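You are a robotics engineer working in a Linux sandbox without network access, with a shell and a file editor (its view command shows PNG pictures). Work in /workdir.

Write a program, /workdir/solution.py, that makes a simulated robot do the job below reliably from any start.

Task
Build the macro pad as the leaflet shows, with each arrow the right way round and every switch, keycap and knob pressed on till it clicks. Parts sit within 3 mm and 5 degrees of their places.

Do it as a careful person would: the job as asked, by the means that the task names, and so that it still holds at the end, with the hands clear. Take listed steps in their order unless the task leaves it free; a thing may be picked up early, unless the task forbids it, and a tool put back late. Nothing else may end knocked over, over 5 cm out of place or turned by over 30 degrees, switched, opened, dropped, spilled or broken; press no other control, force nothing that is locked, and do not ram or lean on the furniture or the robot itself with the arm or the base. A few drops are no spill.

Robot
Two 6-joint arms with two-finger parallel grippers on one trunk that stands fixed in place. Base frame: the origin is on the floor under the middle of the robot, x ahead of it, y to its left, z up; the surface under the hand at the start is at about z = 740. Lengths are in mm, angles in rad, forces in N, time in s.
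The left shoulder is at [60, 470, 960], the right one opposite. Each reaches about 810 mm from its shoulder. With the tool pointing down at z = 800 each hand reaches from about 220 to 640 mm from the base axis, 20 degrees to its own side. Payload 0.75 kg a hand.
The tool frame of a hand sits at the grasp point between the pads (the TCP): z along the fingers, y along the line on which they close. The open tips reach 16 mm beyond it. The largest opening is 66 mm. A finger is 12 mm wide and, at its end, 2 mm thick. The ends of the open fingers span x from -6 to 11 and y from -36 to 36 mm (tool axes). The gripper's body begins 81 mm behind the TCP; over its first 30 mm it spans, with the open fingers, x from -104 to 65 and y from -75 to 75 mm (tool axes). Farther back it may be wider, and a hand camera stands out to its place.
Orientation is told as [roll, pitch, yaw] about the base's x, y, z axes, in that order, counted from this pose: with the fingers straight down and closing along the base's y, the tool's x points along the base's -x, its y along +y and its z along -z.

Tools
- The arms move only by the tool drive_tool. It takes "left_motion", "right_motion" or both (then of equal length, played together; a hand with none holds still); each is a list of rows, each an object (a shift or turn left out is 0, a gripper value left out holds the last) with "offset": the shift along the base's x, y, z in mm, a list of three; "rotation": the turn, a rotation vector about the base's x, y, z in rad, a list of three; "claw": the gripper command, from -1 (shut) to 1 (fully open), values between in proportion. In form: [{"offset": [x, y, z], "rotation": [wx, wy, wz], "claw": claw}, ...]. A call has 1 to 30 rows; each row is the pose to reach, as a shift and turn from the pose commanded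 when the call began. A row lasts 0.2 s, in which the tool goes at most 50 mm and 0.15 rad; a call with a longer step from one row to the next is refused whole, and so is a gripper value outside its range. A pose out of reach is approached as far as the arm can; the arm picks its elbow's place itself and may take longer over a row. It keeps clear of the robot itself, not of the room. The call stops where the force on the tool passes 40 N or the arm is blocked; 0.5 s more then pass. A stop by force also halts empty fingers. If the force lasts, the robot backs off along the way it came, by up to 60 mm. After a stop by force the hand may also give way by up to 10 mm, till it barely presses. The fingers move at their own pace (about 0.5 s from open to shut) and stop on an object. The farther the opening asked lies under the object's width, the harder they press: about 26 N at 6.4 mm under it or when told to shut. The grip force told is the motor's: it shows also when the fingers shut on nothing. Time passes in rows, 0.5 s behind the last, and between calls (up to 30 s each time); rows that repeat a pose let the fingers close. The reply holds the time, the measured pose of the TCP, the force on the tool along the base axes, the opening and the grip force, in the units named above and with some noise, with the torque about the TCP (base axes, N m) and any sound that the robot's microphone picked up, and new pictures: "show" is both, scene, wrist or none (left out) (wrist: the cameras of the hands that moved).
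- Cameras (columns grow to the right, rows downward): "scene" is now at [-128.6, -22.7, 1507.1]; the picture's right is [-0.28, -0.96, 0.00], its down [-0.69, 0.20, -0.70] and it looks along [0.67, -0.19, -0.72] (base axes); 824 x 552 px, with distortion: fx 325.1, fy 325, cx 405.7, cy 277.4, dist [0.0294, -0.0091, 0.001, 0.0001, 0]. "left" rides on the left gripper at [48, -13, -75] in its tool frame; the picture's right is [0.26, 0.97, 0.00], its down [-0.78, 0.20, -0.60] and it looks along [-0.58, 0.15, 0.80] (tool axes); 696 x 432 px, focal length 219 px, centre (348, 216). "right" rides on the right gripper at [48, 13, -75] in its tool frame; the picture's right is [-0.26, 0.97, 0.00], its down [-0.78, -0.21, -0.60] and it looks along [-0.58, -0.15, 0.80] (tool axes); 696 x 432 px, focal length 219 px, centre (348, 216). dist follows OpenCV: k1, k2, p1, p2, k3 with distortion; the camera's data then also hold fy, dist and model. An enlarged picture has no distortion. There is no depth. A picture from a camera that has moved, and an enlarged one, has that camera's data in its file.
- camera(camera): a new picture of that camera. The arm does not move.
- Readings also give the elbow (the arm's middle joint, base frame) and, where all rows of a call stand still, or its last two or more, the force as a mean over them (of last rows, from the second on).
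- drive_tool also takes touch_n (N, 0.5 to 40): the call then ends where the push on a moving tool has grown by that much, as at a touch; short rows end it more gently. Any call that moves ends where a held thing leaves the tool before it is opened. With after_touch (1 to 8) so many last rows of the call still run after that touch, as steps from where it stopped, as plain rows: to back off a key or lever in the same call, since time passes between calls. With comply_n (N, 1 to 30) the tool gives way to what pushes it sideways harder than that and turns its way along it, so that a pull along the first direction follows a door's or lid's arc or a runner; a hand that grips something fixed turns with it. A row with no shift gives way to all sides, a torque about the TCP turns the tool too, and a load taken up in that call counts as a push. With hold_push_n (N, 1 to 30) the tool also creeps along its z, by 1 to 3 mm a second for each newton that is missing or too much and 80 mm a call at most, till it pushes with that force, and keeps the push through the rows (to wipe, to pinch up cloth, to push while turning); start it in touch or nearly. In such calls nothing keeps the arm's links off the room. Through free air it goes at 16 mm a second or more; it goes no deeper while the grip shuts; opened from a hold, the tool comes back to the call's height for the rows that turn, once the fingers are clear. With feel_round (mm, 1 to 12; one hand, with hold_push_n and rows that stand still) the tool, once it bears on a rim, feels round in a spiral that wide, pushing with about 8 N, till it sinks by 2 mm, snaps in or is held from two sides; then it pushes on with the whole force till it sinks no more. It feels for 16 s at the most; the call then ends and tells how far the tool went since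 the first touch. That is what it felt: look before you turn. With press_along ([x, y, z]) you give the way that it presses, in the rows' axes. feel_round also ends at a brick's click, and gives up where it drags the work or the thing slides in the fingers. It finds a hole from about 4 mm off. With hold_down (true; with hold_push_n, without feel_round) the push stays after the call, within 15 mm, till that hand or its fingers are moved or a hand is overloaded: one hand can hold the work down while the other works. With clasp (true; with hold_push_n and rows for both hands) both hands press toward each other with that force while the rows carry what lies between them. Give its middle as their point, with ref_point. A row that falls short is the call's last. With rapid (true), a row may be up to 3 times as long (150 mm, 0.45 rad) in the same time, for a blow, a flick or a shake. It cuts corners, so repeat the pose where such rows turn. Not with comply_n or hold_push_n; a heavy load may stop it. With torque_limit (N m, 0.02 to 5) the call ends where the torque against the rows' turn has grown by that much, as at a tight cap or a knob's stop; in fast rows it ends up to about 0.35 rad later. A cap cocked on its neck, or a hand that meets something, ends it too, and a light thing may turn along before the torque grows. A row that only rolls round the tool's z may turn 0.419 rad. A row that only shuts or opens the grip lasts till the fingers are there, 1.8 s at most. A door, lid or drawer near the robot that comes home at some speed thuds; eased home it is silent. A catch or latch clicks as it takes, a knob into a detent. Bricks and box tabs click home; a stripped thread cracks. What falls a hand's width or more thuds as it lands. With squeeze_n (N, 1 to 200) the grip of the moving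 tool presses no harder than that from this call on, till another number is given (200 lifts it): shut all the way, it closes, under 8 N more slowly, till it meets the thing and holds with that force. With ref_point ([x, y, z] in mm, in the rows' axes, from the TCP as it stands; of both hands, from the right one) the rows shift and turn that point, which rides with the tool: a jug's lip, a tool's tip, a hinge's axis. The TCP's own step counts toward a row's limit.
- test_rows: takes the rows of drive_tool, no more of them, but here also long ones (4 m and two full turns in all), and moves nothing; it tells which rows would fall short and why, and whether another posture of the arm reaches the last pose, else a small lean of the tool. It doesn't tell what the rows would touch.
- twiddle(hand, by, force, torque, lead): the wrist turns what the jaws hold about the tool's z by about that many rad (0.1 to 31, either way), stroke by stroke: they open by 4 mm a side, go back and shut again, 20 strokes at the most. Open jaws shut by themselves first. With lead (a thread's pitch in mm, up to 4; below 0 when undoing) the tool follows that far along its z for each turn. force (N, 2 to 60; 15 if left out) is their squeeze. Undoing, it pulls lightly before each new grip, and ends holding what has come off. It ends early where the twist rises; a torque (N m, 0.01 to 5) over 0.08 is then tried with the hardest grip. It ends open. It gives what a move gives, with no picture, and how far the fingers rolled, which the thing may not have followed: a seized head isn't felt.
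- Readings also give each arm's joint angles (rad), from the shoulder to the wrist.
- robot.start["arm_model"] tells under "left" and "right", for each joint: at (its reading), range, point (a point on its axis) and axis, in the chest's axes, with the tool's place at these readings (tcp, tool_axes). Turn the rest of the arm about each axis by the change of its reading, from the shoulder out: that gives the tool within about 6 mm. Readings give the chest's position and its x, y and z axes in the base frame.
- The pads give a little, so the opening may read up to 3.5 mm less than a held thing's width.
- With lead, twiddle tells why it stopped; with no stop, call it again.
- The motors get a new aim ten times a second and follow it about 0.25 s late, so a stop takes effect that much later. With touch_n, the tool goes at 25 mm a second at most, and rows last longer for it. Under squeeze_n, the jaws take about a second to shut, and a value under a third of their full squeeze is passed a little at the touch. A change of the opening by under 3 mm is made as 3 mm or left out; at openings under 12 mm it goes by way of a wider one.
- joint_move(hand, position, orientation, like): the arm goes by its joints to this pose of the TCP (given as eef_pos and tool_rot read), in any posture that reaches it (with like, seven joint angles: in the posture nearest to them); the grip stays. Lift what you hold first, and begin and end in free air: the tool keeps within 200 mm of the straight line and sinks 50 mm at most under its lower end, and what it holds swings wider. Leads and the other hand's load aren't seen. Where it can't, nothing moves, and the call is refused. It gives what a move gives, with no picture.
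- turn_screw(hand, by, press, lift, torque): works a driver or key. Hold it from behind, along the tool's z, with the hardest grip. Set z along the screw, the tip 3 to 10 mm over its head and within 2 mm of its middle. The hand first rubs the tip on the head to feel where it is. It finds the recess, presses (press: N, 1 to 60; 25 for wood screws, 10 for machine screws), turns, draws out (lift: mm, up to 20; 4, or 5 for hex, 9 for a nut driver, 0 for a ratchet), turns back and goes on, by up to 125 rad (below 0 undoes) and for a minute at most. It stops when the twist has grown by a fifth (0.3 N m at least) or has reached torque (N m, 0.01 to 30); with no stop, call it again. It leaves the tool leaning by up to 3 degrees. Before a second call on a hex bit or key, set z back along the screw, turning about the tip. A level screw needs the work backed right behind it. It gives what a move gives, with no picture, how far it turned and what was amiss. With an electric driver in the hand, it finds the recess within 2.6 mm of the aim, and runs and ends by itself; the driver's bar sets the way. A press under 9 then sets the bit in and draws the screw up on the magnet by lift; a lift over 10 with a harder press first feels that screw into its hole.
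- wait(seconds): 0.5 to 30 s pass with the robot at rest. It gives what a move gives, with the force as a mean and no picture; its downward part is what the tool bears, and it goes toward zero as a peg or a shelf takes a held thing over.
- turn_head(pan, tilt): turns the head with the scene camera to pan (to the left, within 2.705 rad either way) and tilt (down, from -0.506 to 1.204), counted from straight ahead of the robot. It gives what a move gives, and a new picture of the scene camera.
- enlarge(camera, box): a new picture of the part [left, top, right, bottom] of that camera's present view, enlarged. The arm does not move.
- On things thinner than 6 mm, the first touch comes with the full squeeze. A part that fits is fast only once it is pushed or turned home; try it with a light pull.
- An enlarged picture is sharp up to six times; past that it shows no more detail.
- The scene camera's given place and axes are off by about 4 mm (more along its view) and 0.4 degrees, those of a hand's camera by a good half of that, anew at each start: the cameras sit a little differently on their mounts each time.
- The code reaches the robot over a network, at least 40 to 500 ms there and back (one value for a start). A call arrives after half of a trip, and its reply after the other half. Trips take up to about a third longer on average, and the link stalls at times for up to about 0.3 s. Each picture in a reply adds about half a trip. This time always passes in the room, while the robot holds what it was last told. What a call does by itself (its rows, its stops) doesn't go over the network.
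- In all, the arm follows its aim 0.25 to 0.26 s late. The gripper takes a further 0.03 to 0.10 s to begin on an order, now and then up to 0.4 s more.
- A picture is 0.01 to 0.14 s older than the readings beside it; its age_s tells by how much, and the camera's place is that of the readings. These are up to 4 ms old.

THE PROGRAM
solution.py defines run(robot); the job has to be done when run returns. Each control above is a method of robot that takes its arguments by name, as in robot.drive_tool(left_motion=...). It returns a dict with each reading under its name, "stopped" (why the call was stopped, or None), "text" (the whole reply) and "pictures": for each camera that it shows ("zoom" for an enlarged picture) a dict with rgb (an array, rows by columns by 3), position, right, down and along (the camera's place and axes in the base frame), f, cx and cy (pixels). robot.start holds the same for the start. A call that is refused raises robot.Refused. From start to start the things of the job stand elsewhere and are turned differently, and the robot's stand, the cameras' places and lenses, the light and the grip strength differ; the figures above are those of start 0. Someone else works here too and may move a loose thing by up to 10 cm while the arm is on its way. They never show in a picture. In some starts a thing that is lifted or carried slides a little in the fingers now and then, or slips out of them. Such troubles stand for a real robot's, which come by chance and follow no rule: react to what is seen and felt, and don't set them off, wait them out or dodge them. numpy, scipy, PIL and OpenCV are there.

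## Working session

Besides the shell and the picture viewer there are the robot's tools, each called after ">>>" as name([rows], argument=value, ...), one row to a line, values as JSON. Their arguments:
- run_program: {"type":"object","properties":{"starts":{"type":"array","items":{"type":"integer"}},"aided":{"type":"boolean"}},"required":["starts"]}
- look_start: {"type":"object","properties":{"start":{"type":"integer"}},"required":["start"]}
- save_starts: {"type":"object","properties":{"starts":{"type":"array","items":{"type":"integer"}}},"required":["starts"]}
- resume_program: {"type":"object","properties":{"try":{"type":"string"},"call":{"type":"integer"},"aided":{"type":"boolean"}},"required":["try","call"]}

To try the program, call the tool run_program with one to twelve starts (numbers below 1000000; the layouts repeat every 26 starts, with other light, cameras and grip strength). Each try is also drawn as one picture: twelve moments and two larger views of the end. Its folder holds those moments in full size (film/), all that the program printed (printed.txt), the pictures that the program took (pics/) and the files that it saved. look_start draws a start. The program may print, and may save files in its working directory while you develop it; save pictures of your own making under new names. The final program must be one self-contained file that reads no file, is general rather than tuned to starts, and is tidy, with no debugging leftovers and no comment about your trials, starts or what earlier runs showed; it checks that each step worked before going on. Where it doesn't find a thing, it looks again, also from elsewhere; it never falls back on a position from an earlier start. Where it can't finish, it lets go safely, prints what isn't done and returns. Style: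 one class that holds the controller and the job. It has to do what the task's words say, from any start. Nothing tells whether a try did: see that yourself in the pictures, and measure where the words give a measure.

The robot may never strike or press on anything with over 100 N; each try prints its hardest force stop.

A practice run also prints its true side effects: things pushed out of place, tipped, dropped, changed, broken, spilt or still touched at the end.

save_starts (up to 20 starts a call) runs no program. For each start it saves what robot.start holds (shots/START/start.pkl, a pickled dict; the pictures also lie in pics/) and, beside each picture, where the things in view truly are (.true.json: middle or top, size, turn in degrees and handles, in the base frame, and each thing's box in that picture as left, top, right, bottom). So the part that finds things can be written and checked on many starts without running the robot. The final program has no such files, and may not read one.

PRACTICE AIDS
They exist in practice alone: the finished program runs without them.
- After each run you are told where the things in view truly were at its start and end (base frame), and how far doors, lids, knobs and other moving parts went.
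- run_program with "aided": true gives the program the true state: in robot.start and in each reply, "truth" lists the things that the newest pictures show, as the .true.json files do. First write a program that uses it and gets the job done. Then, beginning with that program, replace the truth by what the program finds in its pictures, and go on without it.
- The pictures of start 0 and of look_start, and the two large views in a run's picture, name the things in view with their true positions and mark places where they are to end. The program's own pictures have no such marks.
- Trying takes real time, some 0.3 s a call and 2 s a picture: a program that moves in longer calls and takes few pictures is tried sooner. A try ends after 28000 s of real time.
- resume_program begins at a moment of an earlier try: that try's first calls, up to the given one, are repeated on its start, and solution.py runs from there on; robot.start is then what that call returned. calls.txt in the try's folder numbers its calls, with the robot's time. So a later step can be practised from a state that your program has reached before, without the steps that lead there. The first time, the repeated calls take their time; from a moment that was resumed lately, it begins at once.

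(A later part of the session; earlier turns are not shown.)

```bash
cd /workdir && wc -l src/*.py xp.py e19.py && cat mk.sh
```

```text
   107 src/a_geom.py
   157 src/b_shapes.py
   253 src/c_fit.py
    62 src/d_arm.py
   198 src/e_scene.py
   129 src/f_plan.py
   489 src/m_core.py
   204 src/n_plan.py
   336 src/o_job.py
   110 xp.py
    29 e19.py
  2074 total
#!/bin/bash
# mk.sh [stop expression on s] [checkpoint file]
cd /workdir
cat src/[a-z]_*.py xp.py > solution.py
if [ -n "$1" ]; then echo "XP.STOP=lambda s:$1" >> solution.py; fi
if [ -n "$2" ]; then echo "BLOBS=['$(base64 -w0 $2)']" >> solution.py; fi
python3 -m py_compile solution.py
```

```bash
cd /workdir && cat src/a_geom.py src/b_shapes.py
```

```text
"""Builds the macro pad of the leaflet: board, plate, six switches, six keycaps, two knobs.

Lengths are in mm, angles in rad. A pose is a 4 x 4 matrix. A part's frame has its origin in the middle of its
underside, x to the leaflet's right, y to the leaflet's back and z up.
"""
import contextlib
import itertools
from collections import Counter

import cv2
import numpy as np
from scipy.ndimage import maximum_filter1d
from scipy.spatial import ConvexHull
from scipy.spatial.transform import Rotation

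TABLE = 740.0
UP = np.array([0.0, 0.0, 1.0])
DOWNWARD = np.diag([-1.0, 1.0, -1.0, 1.0])


class Record:
    """Some named values."""

    def __init__(self, **values):
        vars(self).update(values)


# ---------------------------------------------------------------- poses

def pose(place=(0, 0, 0), turn=(0, 0, 0)):
    matrix = np.eye(4)
    matrix[:3, :3] = cv2.Rodrigues(np.asarray(turn, float))[0]
    matrix[:3, 3] = place
    return matrix


def flat(x, y, z, yaw=0.0):
    return pose((x, y, z), (0, 0, yaw))


def inverse(matrix):
    result = np.eye(4)
    result[:3, :3] = matrix[:3, :3].T
    result[:3, 3] = -matrix[:3, :3].T @ matrix[:3, 3]
    return result


def apply(matrix, points):
    return np.asarray(points, float) @ matrix[:3, :3].T + matrix[:3, 3]


def turn_of(matrix):
    return Rotation.from_matrix(matrix[:3, :3]).as_rotvec()


def yaw_of(matrix):
    return np.arctan2(matrix[1, 0] - matrix[0, 1], matrix[0, 0] + matrix[1, 1])


def tilt_of(matrix):
    return np.arccos(np.clip(matrix[2, 2], -1, 1))


def gap(start, end):
    """Shift and turn, along the base axes, that lead from one pose to another."""
    return np.r_[end[:3, 3] - start[:3, 3], turn_of(end[:3, :3] @ start[:3, :3].T)]


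def moved(matrix, step):
    """The pose after a shift and a turn about its own origin, both along the base axes."""
    result = pose(turn=step[3:] if len(step) > 3 else (0, 0, 0)) @ matrix
    result[:3, 3] = matrix[:3, 3] + step[:3]
    return result


def raised(matrix, height):
    return moved(matrix, height * UP)


def shifted(poses, offsets):
    """Many poses, each after a shift along the base axes."""
    result = np.array(poses)
    result[..., :3, 3] += offsets
    return result


def apply_each(poses, points):
    return np.asarray(points, float) @ np.swapaxes(poses[..., :3, :3], -1, -2) + poses[..., None, :3, 3]


def lever(offset):
    """Turns a small shift and turn of one point of a body into those of another point, this far away."""
    result = np.eye(6)
    result[:3, 3:] = np.cross(offset, np.eye(3))
    return result


def wrap(angle, period=2 * np.pi):
    return (angle + period / 2) % period - period / 2


def norm(vectors):
    return np.linalg.norm(vectors, axis=-1)


def unit(vectors):
    return vectors / norm(vectors)[..., None]


# ---------------------------------------------------------------- shapes of the parts and the fingers

CAP_TINTS = {"red": (1.12, -0.13), "orange": (0.61, -0.82), "yellow": (0.19, -1.42),
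             "green": (-0.67, -0.59), "blue": (-0.38, 0.54), "purple": (0.4, 0.63)}
TINTS = {**CAP_TINTS, "gold": (0.24, -0.76), "case": (-0.19, 0.31), "board": (-0.6, -0.38), "grey": (0.04, -0.03)}
CUE_WEIGHTS = {"white": (0, 0.3, 0.7), "dark": (-0.4, -0.4, -0.2), "light": (0.3, 0.3, 0.4), "stem": (1.4, -0.7, -0.7),
               "navy": (-1, 0, 1), "board": (-1, 1, 0), "stripe": (0.7, 0, 0.3), "gold": (0.5, 0.5, -1)}
CUES = ["any", *CUE_WEIGHTS, *CAP_TINTS]

CAP_MARKS = {"red": "dot", "orange": np.pi / 2, "yellow": "square", "green": np.pi, "blue": -np.pi / 2, "purple": 0.0}
KEY_SPOTS = [(x, y) for y in (13.5, -13.5) for x in (-46.0, -21.0, 4.0)]
KNOB_SPOTS = {"gold": (40.0, 13.5), "silver": (40.0, -13.5)}
CASE_FLOOR, CASE_RIM, BOARD_TOP, CAP_SEAT, KNOB_SEAT = 11.9, 20.6, 13.9, 23.3, 21.1
FINGERTIP = 16.0


def rectangle(width, depth, z, x=0.0, y=0.0):
    return np.array([[x + sx * width / 2, y + sy * depth / 2, z] for sx, sy in ((-1, -1), (1, -1), (1, 1), (-1, 1))])


def block(width, depth, bottom, top, x=0.0, y=0.0):
    return np.r_[rectangle(width, depth, bottom, x, y), rectangle(width, depth, top, x, y)]


def circle(radius, z, x=0.0, y=0.0, count=32):
    angles = np.arange(count) * 2 * np.pi / count
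    return np.c_[x + radius * np.cos(angles), y + radius * np.sin(angles), np.full(count, z)]


def rounded(width, radius, z):
    angles = np.arange(4)[:, None] * np.pi / 2 + np.linspace(0, np.pi / 2, 4)
    middles = (width / 2 - radius) * np.array([[1, 1], [-1, 1], [-1, -1], [1, -1]])
    rim = middles[:, None] + radius * np.stack([np.cos(angles), np.sin(angles)], -1)
    return np.c_[rim.reshape(-1, 2), np.full(16, z)]


def planes_of(corners, margin=-0.12):
    planes = np.unique(ConvexHull(corners).equations.round(4), axis=0)
    return planes - [0, 0, 0, margin]


def placed(solids, frame):
    back = inverse(frame)
    return [planes @ back for planes in solids]


def make_shape(solids=(), outlines=(), loops=(), strokes=()):
    """Solids screen what is behind them; outlines of convex bodies, closed loops and open strokes are the edges."""
    corners, lines, hulls = [], [], []
    for kind, items in (("outline", outlines), ("loop", loops), ("stroke", strokes)):
        for points, cue in items:
            members = np.arange(len(points)) + len(corners)
            corners.extend(points)
            if kind == "outline":
                hulls.append((members, CUES.index(cue)))
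            else:
                pairs = list(zip(members, np.roll(members, -1)))
                lines.extend((a, b, CUES.index(cue)) for a, b in (pairs if kind == "loop" else pairs[:-1]))
    return Record(corners=np.array(corners, float), lines=np.array(lines, int).reshape(-1, 3), outlines=hulls,
                  solids=[planes_of(points) for points in solids])


def combined(members):
    """One shape from several, each given with its pose."""
    whole = Record(corners=np.zeros((0, 3)), lines=np.zeros((0, 3), int), outlines=[], solids=[])
    for shape, frame in members:
        first = len(whole.corners)
        whole.corners = np.r_[whole.corners, apply(frame, shape.corners)]
        whole.lines = np.r_[whole.lines, shape.lines + [first, first, 0]]
        whole.outlines += [(ring + first, cue) for ring, cue in shape.outlines]
        whole.solids += placed(shape.solids, frame)
    return whole


def plate_shape():
    body = block(124, 56, 0, 5)
    holes = [rectangle(14.5, 14.5, 5, *spot) for spot in KEY_SPOTS]
    holes += [rectangle(14, 14, 5, *spot) for spot in KNOB_SPOTS.values()]
    return make_shape([body], [], [(body[4:], "white")] + [(hole[::-1], "white") for hole in holes])


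def board_shape():
    body = block(124, 56, 0, 2)
    cans = [block(12, 12, 2, 7, *spot) for spot in KNOB_SPOTS.values()]
    shafts = [np.r_[circle(3, 2, *spot, 12), circle(3, 18.6, *spot, 12)] for spot in KNOB_SPOTS.values()]
    return make_shape([body] + cans + shafts, [(body, "board")] + [(shaft, "any") for shaft in shafts],
                      [(rectangle(14, 14, 2, *spot), "stripe") for spot in KEY_SPOTS]
                      + [(can[4:], "any") for can in cans] + [(shaft[12:], "any") for shaft in shafts])


def case_shape():
    long, wide, x, y, bevel, notch = 69.3, 35.3, 62.3, 28.3, 2.0, 15.0
    floor, rim, low = CASE_FLOOR, CASE_RIM, CASE_RIM - bevel
    bar = block(59.4, 4.5, 0, floor, 0, -wide - 2.25)
    solids = [block(2 * long, 2 * wide, 0, floor), bar]
    lines = []
    strokes = [([[notch, wide, floor], [-notch, wide, floor]], "navy"),
               ([[-notch, -wide, floor], [notch, -wide, floor]], "navy")]
    for sx in (1, -1):
        end = ((long, floor), (long, rim), (x + bevel, rim), (x, low), (x, floor))
        side = ((wide, floor), (wide, rim), (y + bevel, rim), (y, low), (y, floor))
        solids.append(np.array([[sx * a, b, z] for b in (-wide, wide) for a, z in end]))
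        lines += [[[sx * a, -b, z], [sx * a, b, z]] for (a, z), (b, _) in zip(end[1:], side[1:])]
        strokes.append((sx * np.array([[long, -wide, 0], [long, wide, 0], [-long, wide, 0]]), "dark"))
        for sy in (1, -1):
            solids.append(np.array([[sx * a, sy * b, z] for a in (notch, long) for b, z in side]))
            lines += [[[sx * notch, sy * b, z] for b, z in side], [[sx * long, sy * wide, z] for z in (0, rim)]]
            lines += [[[sx * notch, sy * b, z], [sx * a, sy * b, z]]
                      for a, b, z in ((long, wide, rim), (x, y, low), (x, y, floor))]
    return make_shape(solids, [(bar, "gold")], [], strokes + [(line, "any") for line in lines])


def switch_shape():
    foot = np.r_[rounded(13.8, 0.5, 0.15), rounded(13.8, 0.5, 5)]
    flange = block(15.4, 15.4, 5.1, 6.4)
    housing = np.r_[rounded(13.2, 1, 6.4), rounded(13.4, 1, 10.2), rounded(12.6, 0.7, 11.05), rounded(11.5, 0.05, 11.4)]
    stem = [block(3.9, 1.1, 11.4, 15), block(1.1, 3.9, 11.4, 15)]
    return make_shape([foot, flange, housing] + stem,
                      [(foot, "dark"), (flange, "dark"), (housing, "any")] + [(bar, "stem") for bar in stem])


def cap_shape(colour):
    top, mark = 11.4, CAP_MARKS[colour]
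    body = np.r_[rounded(18.2, 2.6, 0), rounded(18, 2.6, 2.4), rounded(15.8, 2.4, top - 0.6), rounded(14, 1.5, top)]
    if mark == "dot":
        loop = (circle(3.4, top), "white")
    elif mark == "square":
        loop = (rectangle(6.1, 6.1, top), "dark")
    else:
        base = 0.6 * abs(np.sin(mark)) - 4.05
        loop = (apply(flat(0, 0, top, mark), [[3.95, 0, 0], [base, 4.35, 0], [base, -4.35, 0]]), "white")
    return make_shape([body], [(body, colour)], [loop, (rectangle(14.2, 14.2, 0), "any")])


def knob_shape():
    body = np.r_[circle(9.5, 0), circle(9.5, 14.9), circle(9.3, 15.4), circle(8.8, 15.6)]
    return make_shape([body], [(body, "any")], [(body[-32:], "any"), (circle(3.3, 0), "any"), (circle(9.1, 0), "any")])


def finger_points(points, side, opening):
    """Points of a finger, given as x, depth behind its tip's gripping edge and z, in the tool frame."""
    return np.asarray(points, float) * [1, side, 1] + [0, side * opening / 2, 0]


def fingertips_shape(opening):
    rim = [[-8.4, 2.0, -4], [-1.4, 0, 16], [8.5, 0, 16], [8.5, 1.4, 16], [12.7, 10.1, -4]]
    return make_shape(strokes=[(finger_points(rim, side, opening), "any") for side in (1, -1)])


def finger_solids(opening, margin):
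    wedge = [[x, depth, z] for z, xs, depths in ((16, (-1.4, 8.5), (0, 1.4)), (-39, (-20.6, 20), (5.5, 24)))
             for x in xs for depth in depths]
    root = [[x, depth, z] for x, z in ((-24, -39), (20, -39), (27, -45), (28, -54), (20, -90), (-18, -90))
            for depth in (6.2, 27)]
    return [planes_of(finger_points(part, side, opening), margin) for side in (1, -1) for part in (wedge, root)]
```

```bash
cd /workdir && cat src/c_fit.py src/d_arm.py
```

```text
# ---------------------------------------------------------------- pictures and edge fitting

def view_of(picture):
    frame = np.eye(4)
    frame[:3, :3] = Rotation.from_matrix(np.c_[picture["right"], picture["down"], picture["along"]]).as_matrix()
    frame[:3, 3] = picture["position"]
    return Record(rgb=np.asarray(picture["rgb"]), frame=frame, f=float(picture["f"]),
                  middle=np.array([picture["cx"], picture["cy"]]) - 0.5, cues={}, screens=[])


def project(view, points):
    local = (np.asarray(points, float) - view.frame[:3, 3]) @ view.frame[:3, :3]
    return view.f * local[..., :2] / np.maximum(local[..., 2:], 1.0) + view.middle


def rays(view, pixels):
    pixels = np.asarray(pixels, float)
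    return np.concatenate([(pixels - view.middle) / view.f, np.ones_like(pixels[..., :1])], -1) @ view.frame[:3, :3].T


def cropped(view, points, margin):
    """The part of a view round some points, with a margin in pixels."""
    pixels, size = project(view, points), np.array(view.rgb.shape[1::-1])
    left, top = np.clip(pixels.min(0) - margin, 0, size - 16).astype(int)
    right, bottom = np.clip(pixels.max(0) + margin, (left + 16, top + 16), size).astype(int)
    return Record(**{**vars(view), "rgb": view.rgb[top:bottom, left:right], "middle": view.middle - (left, top), "cues": {}})


def stitched(views):
    """One view from several enlarged pictures of a camera that stood still."""
    f = min(view.f for view in views)
    spans = [(np.array([(0, 0), view.rgb.shape[1::-1]]) - view.middle) * f / view.f for view in views]
    middle = -np.min(spans, (0, 1))
    width, height = (np.max(spans, (0, 1)) + middle).astype(int)
    rgb = np.zeros((height, width, 3), np.uint8)
    for view in views:
        warp = np.c_[f / view.f * np.eye(2), middle - f / view.f * view.middle]
        cv2.warpAffine(view.rgb, warp, (width, height), rgb, borderMode=cv2.BORDER_TRANSPARENT)
    return Record(rgb=rgb, frame=views[0].frame, f=f, middle=middle, cues={}, screens=[])


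def on_level(view, pixels, height):
    ray = rays(view, pixels)
    return view.frame[:3, 3] + ray * ((height - view.frame[2, 3]) / np.minimum(ray[..., 2:], -1e-3))


def inside(view, pixels, margin=0):
    rows, columns = view.rgb.shape[:2]
    return np.all((pixels >= margin) & (pixels <= [columns - 1 - margin, rows - 1 - margin]), axis=-1)


def hidden(points, eye, solids):
    """Which points are screened from the eye by one of the convex solids (given by their planes)."""
    result = np.zeros(len(points), bool)
    for planes in solids:
        start = points @ planes[:, :3].T + planes[:, 3]
        slope = (planes[:, :3] @ eye + planes[:, 3]) - start
        cross = -start / np.where(np.abs(slope) < 1e-9, 1e-9, slope)
        enter = np.where(slope < 0, cross, 0).max(1)
        leave = np.where(slope >= 0, cross, 1).min(1)
        result |= np.maximum(enter, 0) < leave
    return result


def beside_screens(view, points, normals, offsets):
    """Which edges, at so many pixels along the normals from some points, touch something that stands in front."""
    eye = view.frame[:3, 3]
    per_pixel = normals @ view.frame[:3, :2].T * ((points - eye) @ view.frame[:3, 2:3]) / view.f
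    return np.any([hidden(points + (offsets + side) * per_pixel, eye, view.screens) for side in (-2.5, 2.5)], 0)


def edge_points(view, shape, frame, spacing):
    """Visible points on a shape's edges, about `spacing` pixels apart; an edge's cue is higher on its left."""
    world = apply(frame, shape.corners)
    pixels = project(view, world)
    chains = [(shape.lines[:, :2], shape.lines[:, 2])] if len(shape.lines) else []
    for members, cue in shape.outlines:
        ring = members[cv2.convexHull(pixels[members].astype(np.float32), clockwise=True, returnPoints=False)[:, 0]]
        chains.append((np.c_[ring, np.roll(ring, -1)], np.full(len(ring), cue)))
    ends, cues = (np.concatenate(column) for column in zip(*chains))
    along = pixels[ends[:, 1]] - pixels[ends[:, 0]]
    length = np.minimum(norm(along), 2000)
    total = np.cumsum(length)
    marks = np.arange(spacing / 2, total[-1], spacing)
    which = np.searchsorted(total, marks)
    share = 1 - (total[which] - marks) / length[which]
    ends, cues, along = ends[which], cues[which], along[which]
    local = shape.corners[ends[:, 0]] * (1 - share[:, None]) + shape.corners[ends[:, 1]] * share[:, None]
    world = apply(frame, local)
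    eye = view.frame[:3, 3]
    keep = inside(view, project(view, world), 3) & ((world - eye) @ view.frame[:3, 2] > 20)
    keep[keep] = ~hidden(local[keep], apply(inverse(frame), eye), shape.solids)
    normal = np.c_[along[:, 1], -along[:, 0]] / norm(along)[:, None]
    keep[keep] = ~beside_screens(view, world[keep], normal[keep], 0.0)
    return Record(local=local[keep], normal=normal[keep], cues=cues[keep], ends=ends[keep], share=share[keep])


def cue_image(view, cue, blur):
    """The picture as one cue sees it, in logarithmic units so that the light's strength drops out."""
    name = CUES[cue]
    if (name, blur) not in view.cues:
        smooth = cv2.GaussianBlur(view.rgb.astype(np.float32), (0, 0), blur)
        view.cues[name, blur] = cue_value(name, np.log(smooth + 14))
    return view.cues[name, blur]


def cue_value(name, logs):
    if name == "any":
        return logs
    if name in CAP_TINTS:
        tint = np.stack([logs[..., 0] - logs[..., 1], logs[..., 2] - logs[..., 1]], -1)
        return -np.minimum(norm(tint - np.float32(CAP_TINTS[name])), 0.9)
    return logs @ np.float32(CUE_WEIGHTS[name])


def responses(view, pixels, normal, cues, offsets, blur):
    """Edge strength at the given offsets along each point's normal."""
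    result = np.zeros((len(pixels), len(offsets)), np.float32)
    tangent = np.c_[-normal[:, 1], normal[:, 0]]
    half = max(1.0, blur)
    for cue in np.unique(cues):
        group = cues == cue
        image = cue_image(view, cue, blur)

        def profile(shift):
            line = pixels[group, None] + (offsets + shift)[None, :, None] * normal[group, None]
            spots = [(line + side * tangent[group, None]).astype(np.float32) for side in (-1.5 * half, 0, 1.5 * half)]
            return sum(cv2.remap(image, spot, None, cv2.INTER_LINEAR, borderMode=cv2.BORDER_REPLICATE)
                       for spot in spots) / 3

        if CUES[cue] == "stripe":
            wide = 1.5 * half + 1
            result[group] = profile(0) - np.maximum(profile(wide), profile(-wide))
        elif CUES[cue] == "any":
            result[group] = 0.6 * norm(profile(half) - profile(-half))
        else:
            result[group] = profile(half) - profile(-half)
    return result


def find_edges(view, shape, frame, reach, spacing):
    """For each visible edge point, the four best edges of the picture within `reach` pixels along its normal."""
    points = edge_points(view, shape, frame, spacing)
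    points.pixels = project(view, apply(frame, points.local))
    blur = 0.8 if reach < 7 else 1.5
    step = blur / 1.6
    offsets = step * np.arange(-int(reach / step) - 1, int(reach / step) + 2)
    strength = responses(view, points.pixels, points.normal, points.cues, offsets, blur)
    before, here, after = strength[:, :-2], strength[:, 1:-1], strength[:, 2:]
    peaks = np.where((here >= before) & (here > after) & (here > 0.02), here, 0)
    fine = offsets[1:-1] + step * 0.5 * (after - before) / np.maximum(2 * here - before - after, 1e-6)
    best = np.argsort(-peaks, axis=1)[:, :4]
    peaks, fine = np.take_along_axis(peaks, best, 1), np.take_along_axis(fine, best, 1)
    which = np.nonzero(peaks)[0]
    peaks[peaks > 0] *= ~beside_screens(view, apply(frame, points.local[which]), points.normal[which], fine[peaks > 0, None])
    points.offsets = np.where(peaks > 0, fine, 99.0)
    points.merit = peaks / (peaks + 0.08) * np.sqrt(peaks / peaks.max(1, initial=1e-6, keepdims=True))
    return points


def match(view, points, frame, width):
    """Distance of each point to the edge that suits it best, and a weight that fades with that distance."""
    shift = np.sum((project(view, apply(frame, points.local)) - points.pixels) * points.normal, 1)
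    misses = points.offsets - shift[:, None]
    weights = points.merit / (1 + (misses / width) ** 2) ** 2
    best = np.argmax(weights, 1)[:, None]
    return np.take_along_axis(misses, best, 1)[:, 0], np.take_along_axis(weights, best, 1)[:, 0]


def pixel_slopes(view, points, frame):
    """How each point moves along its normal with a shift and a turn of the frame."""
    world = apply(frame, points.local)
    local = (world - view.frame[:3, 3]) @ view.frame[:3, :3]
    depth = local[:, 2:]
    slope = np.c_[points.normal, -np.sum(points.normal * local[:, :2] / depth, 1)] * view.f / depth
    slope = slope @ view.frame[:3, :3].T
    return np.c_[slope, np.cross(world - frame[:3, 3], slope)]


def fit(views, shape, start, spread, reaches=(12, 6, 3), prior=None):
    """Refines a pose on the edges in some views. `spread` is the prior's covariance, or its six deviations."""
    spread = np.asarray(spread, float)
    stiffness = np.linalg.inv(spread) if spread.ndim == 2 else np.diag(spread ** -2.0)
    prior = start if prior is None else prior
    frame, system = start, stiffness
    for reach in reaches:
        found = [find_edges(view, shape, frame, reach, 4.0) for view in views]
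        for width in np.geomspace(reach / 2, max(reach / 5, 0.9), 5):
            system, pull = stiffness.copy(), stiffness @ gap(frame, prior)
            for view, points in zip(views, found):
                miss, weight = match(view, points, frame, width)
                slopes = pixel_slopes(view, points, frame)
                weighted = slopes.T * (weight / (4 + 2 * width ** 2))
                system += weighted @ slopes
                pull += weighted @ miss
            frame = moved(frame, np.linalg.solve(system, pull))
    weights = np.concatenate([match(view, points, frame, 2.0)[1] for view, points in zip(views, found)])
    return Record(frame=frame, score=float(weights.mean()) if len(weights) > 12 else 0.0, count=len(weights),
                  firmness=system - stiffness, pull=stiffness @ gap(prior, frame))


def search(view, shape, starts, reach, coarse=3, keep=3):
    """Slides the edges of each starting pose over the picture; gives the best few poses, shifted sideways."""
    small = shrunk(view, coarse)
    span = int(reach / coarse) + 1
    size = 2 * span + 1
    results = []
    for start in starts:
        points = edge_points(small, shape, start, 3.0)
        if len(points.cues) < 12:
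            continue
        pixels = np.rint(project(small, apply(start, points.local))).astype(int)
        sectors = np.rint(np.arctan2(points.normal[:, 1], points.normal[:, 0]) * 8 / np.pi).astype(int) % 16
        votes = np.zeros((size, size), np.float32)
        for (column, row), cue, sector in zip(pixels, points.cues, sectors):
            votes += edge_map(small, cue, sector, span)[row:row + size, column:column + size]
        _, top, _, spot = cv2.minMaxLoc(votes)
        depth = (start[:3, 3] - view.frame[:3, 3]) @ view.frame[:3, 2]
        shift = view.frame[:3, :2] @ (np.array(spot) - span) * depth / small.f
        results.append((top / (len(pixels) + 10), moved(start, shift)))
    return [frame for _, frame in sorted(results, key=lambda result: -result[0])[:keep]]


def shrunk(view, factor):
    if ("shrunk", factor) not in view.cues:
        rgb = cv2.resize(view.rgb, None, fx=1 / factor, fy=1 / factor, interpolation=cv2.INTER_AREA)
        view.cues["shrunk", factor] = Record(rgb=rgb, frame=view.frame, f=view.f / factor, cues={},
                                             middle=(view.middle + 0.5) / factor - 0.5)
    small = view.cues["shrunk", factor]
    small.screens = view.screens
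    return small


def edge_map(view, cue, sector, border):
    """How well each pixel suits an edge of this cue whose normal points into one of 16 sectors."""
    key = ("map", cue, sector, border)
    if key not in view.cues:
        image = cue_image(view, cue, 0.7)
        right, down = np.cos(sector * np.pi / 8), np.sin(sector * np.pi / 8)
        slope_right, slope_down = (cv2.Sobel(image, cv2.CV_32F, *order) / 4 for order in ((1, 0), (0, 1)))
        across, along = right * slope_right + down * slope_down, right * slope_down - down * slope_right
        if CUES[cue] == "any":
            strength = 0.6 * (norm(across) - norm(along))
        elif CUES[cue] == "stripe":
            strength = 2 * (image - cv2.GaussianBlur(image, (0, 0), 2))
        else:
            strength = across - np.abs(along)
        strength = np.maximum(strength, 0)
        merit = cv2.GaussianBlur(cv2.dilate(strength / (strength + 0.15), np.ones((2, 2))), (0, 0), 0.7)
        view.cues[key] = np.pad(merit.astype(np.float32), border)
    return view.cues[key]


# ---------------------------------------------------------------- the arms' kinematics

def arm_of(model, chest):
    """The six joints of an arm in the base frame, with the tool's pose at the model's joint angles."""
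    used = [index for index, (low, high) in enumerate(model["range"]) if high > low]
    points, axes = apply(chest, model["point"])[used], np.array(model["axis"])[used] @ chest[:3, :3].T
    tool = np.eye(4)
    tool[:3, :3] = Rotation.from_matrix(np.array(model["tool_axes"]).T).as_matrix()
    tool[:3, 3] = model["tcp"]
    tool = chest @ tool
    links = norm(np.diff([points[1], points[2], points[4], tool[:3, 3]], axis=0))
    arm = Record(points=points, axes=axes / norm(axes)[:, None], tool=tool, shoulder=points[1], links=links,
                 at=np.array(model["at"])[used], limits=np.array(model["range"])[used])
    arm.zero = arm.at[:5] - bends(arm, tool)
    return arm


def chain(arm, angles):
    """The tool's pose at these joint angles, and its shift and turn per radian of each joint."""
    frame, points, axes = np.eye(4), [], []
    for point, axis, angle in zip(arm.points, arm.axes, angles - arm.at):
        points.append(apply(frame, point))
        axes.append(frame[:3, :3] @ axis)
        turn = pose(turn=axis * angle)
        turn[:3, 3] = point - turn[:3, :3] @ point
        frame = frame @ turn
    tool = frame @ arm.tool
    return tool, np.c_[np.cross(axes, tool[:3, 3] - points), axes].T


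def wrist_of(arm, tool):
    """The wrist's middle as seen from the shoulder."""
    return tool[:3, 3] - arm.links[2] * tool[:3, 2] - arm.shoulder


def bends(arm, tool):
    """The first five joint angles, up to constants, from the triangle of shoulder, elbow and wrist."""
    upper, lower, _ = arm.links
    wrist = wrist_of(arm, tool)
    span = min(norm(wrist), upper + lower - 1)
    bearing, slope = np.arctan2(wrist[1], wrist[0]), np.arcsin(wrist[2] / norm(wrist))
    rise = slope + np.arccos((upper ** 2 + span ** 2 - lower ** 2) / (2 * upper * span))
    fall = slope - np.arccos((lower ** 2 + span ** 2 - upper ** 2) / (2 * lower * span))
    ahead, left, up = tool[:3, 2] @ (flat(0, 0, 0, bearing) @ pose(turn=(0, -fall, 0)))[:3, :3]
    side = np.sign(arm.axes[0, 2])
    return np.array([side * bearing, -rise, rise - fall, side * np.arctan2(left, -up), np.arccos(np.clip(ahead, -1, 1))])


def solve(arm, tool):
    """The joint angles for a pose of the tool, with the elbow up."""
    angles = np.r_[bends(arm, tool) + arm.zero, 0.0]
    reached, slopes = chain(arm, angles)
    angles[5] = gap(reached, tool)[3:] @ slopes[3:, 5]
    scale = np.array([1, 1, 1, 200, 200, 200.0])
    for _ in range(2):
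        reached, slopes = chain(arm, angles)
        slopes = slopes * scale[:, None]
        step = np.linalg.solve(slopes.T @ slopes + 4 * np.eye(6), slopes.T @ (gap(reached, tool) * scale))
        angles = angles + np.clip(step, -0.02, 0.02)
    return angles
```

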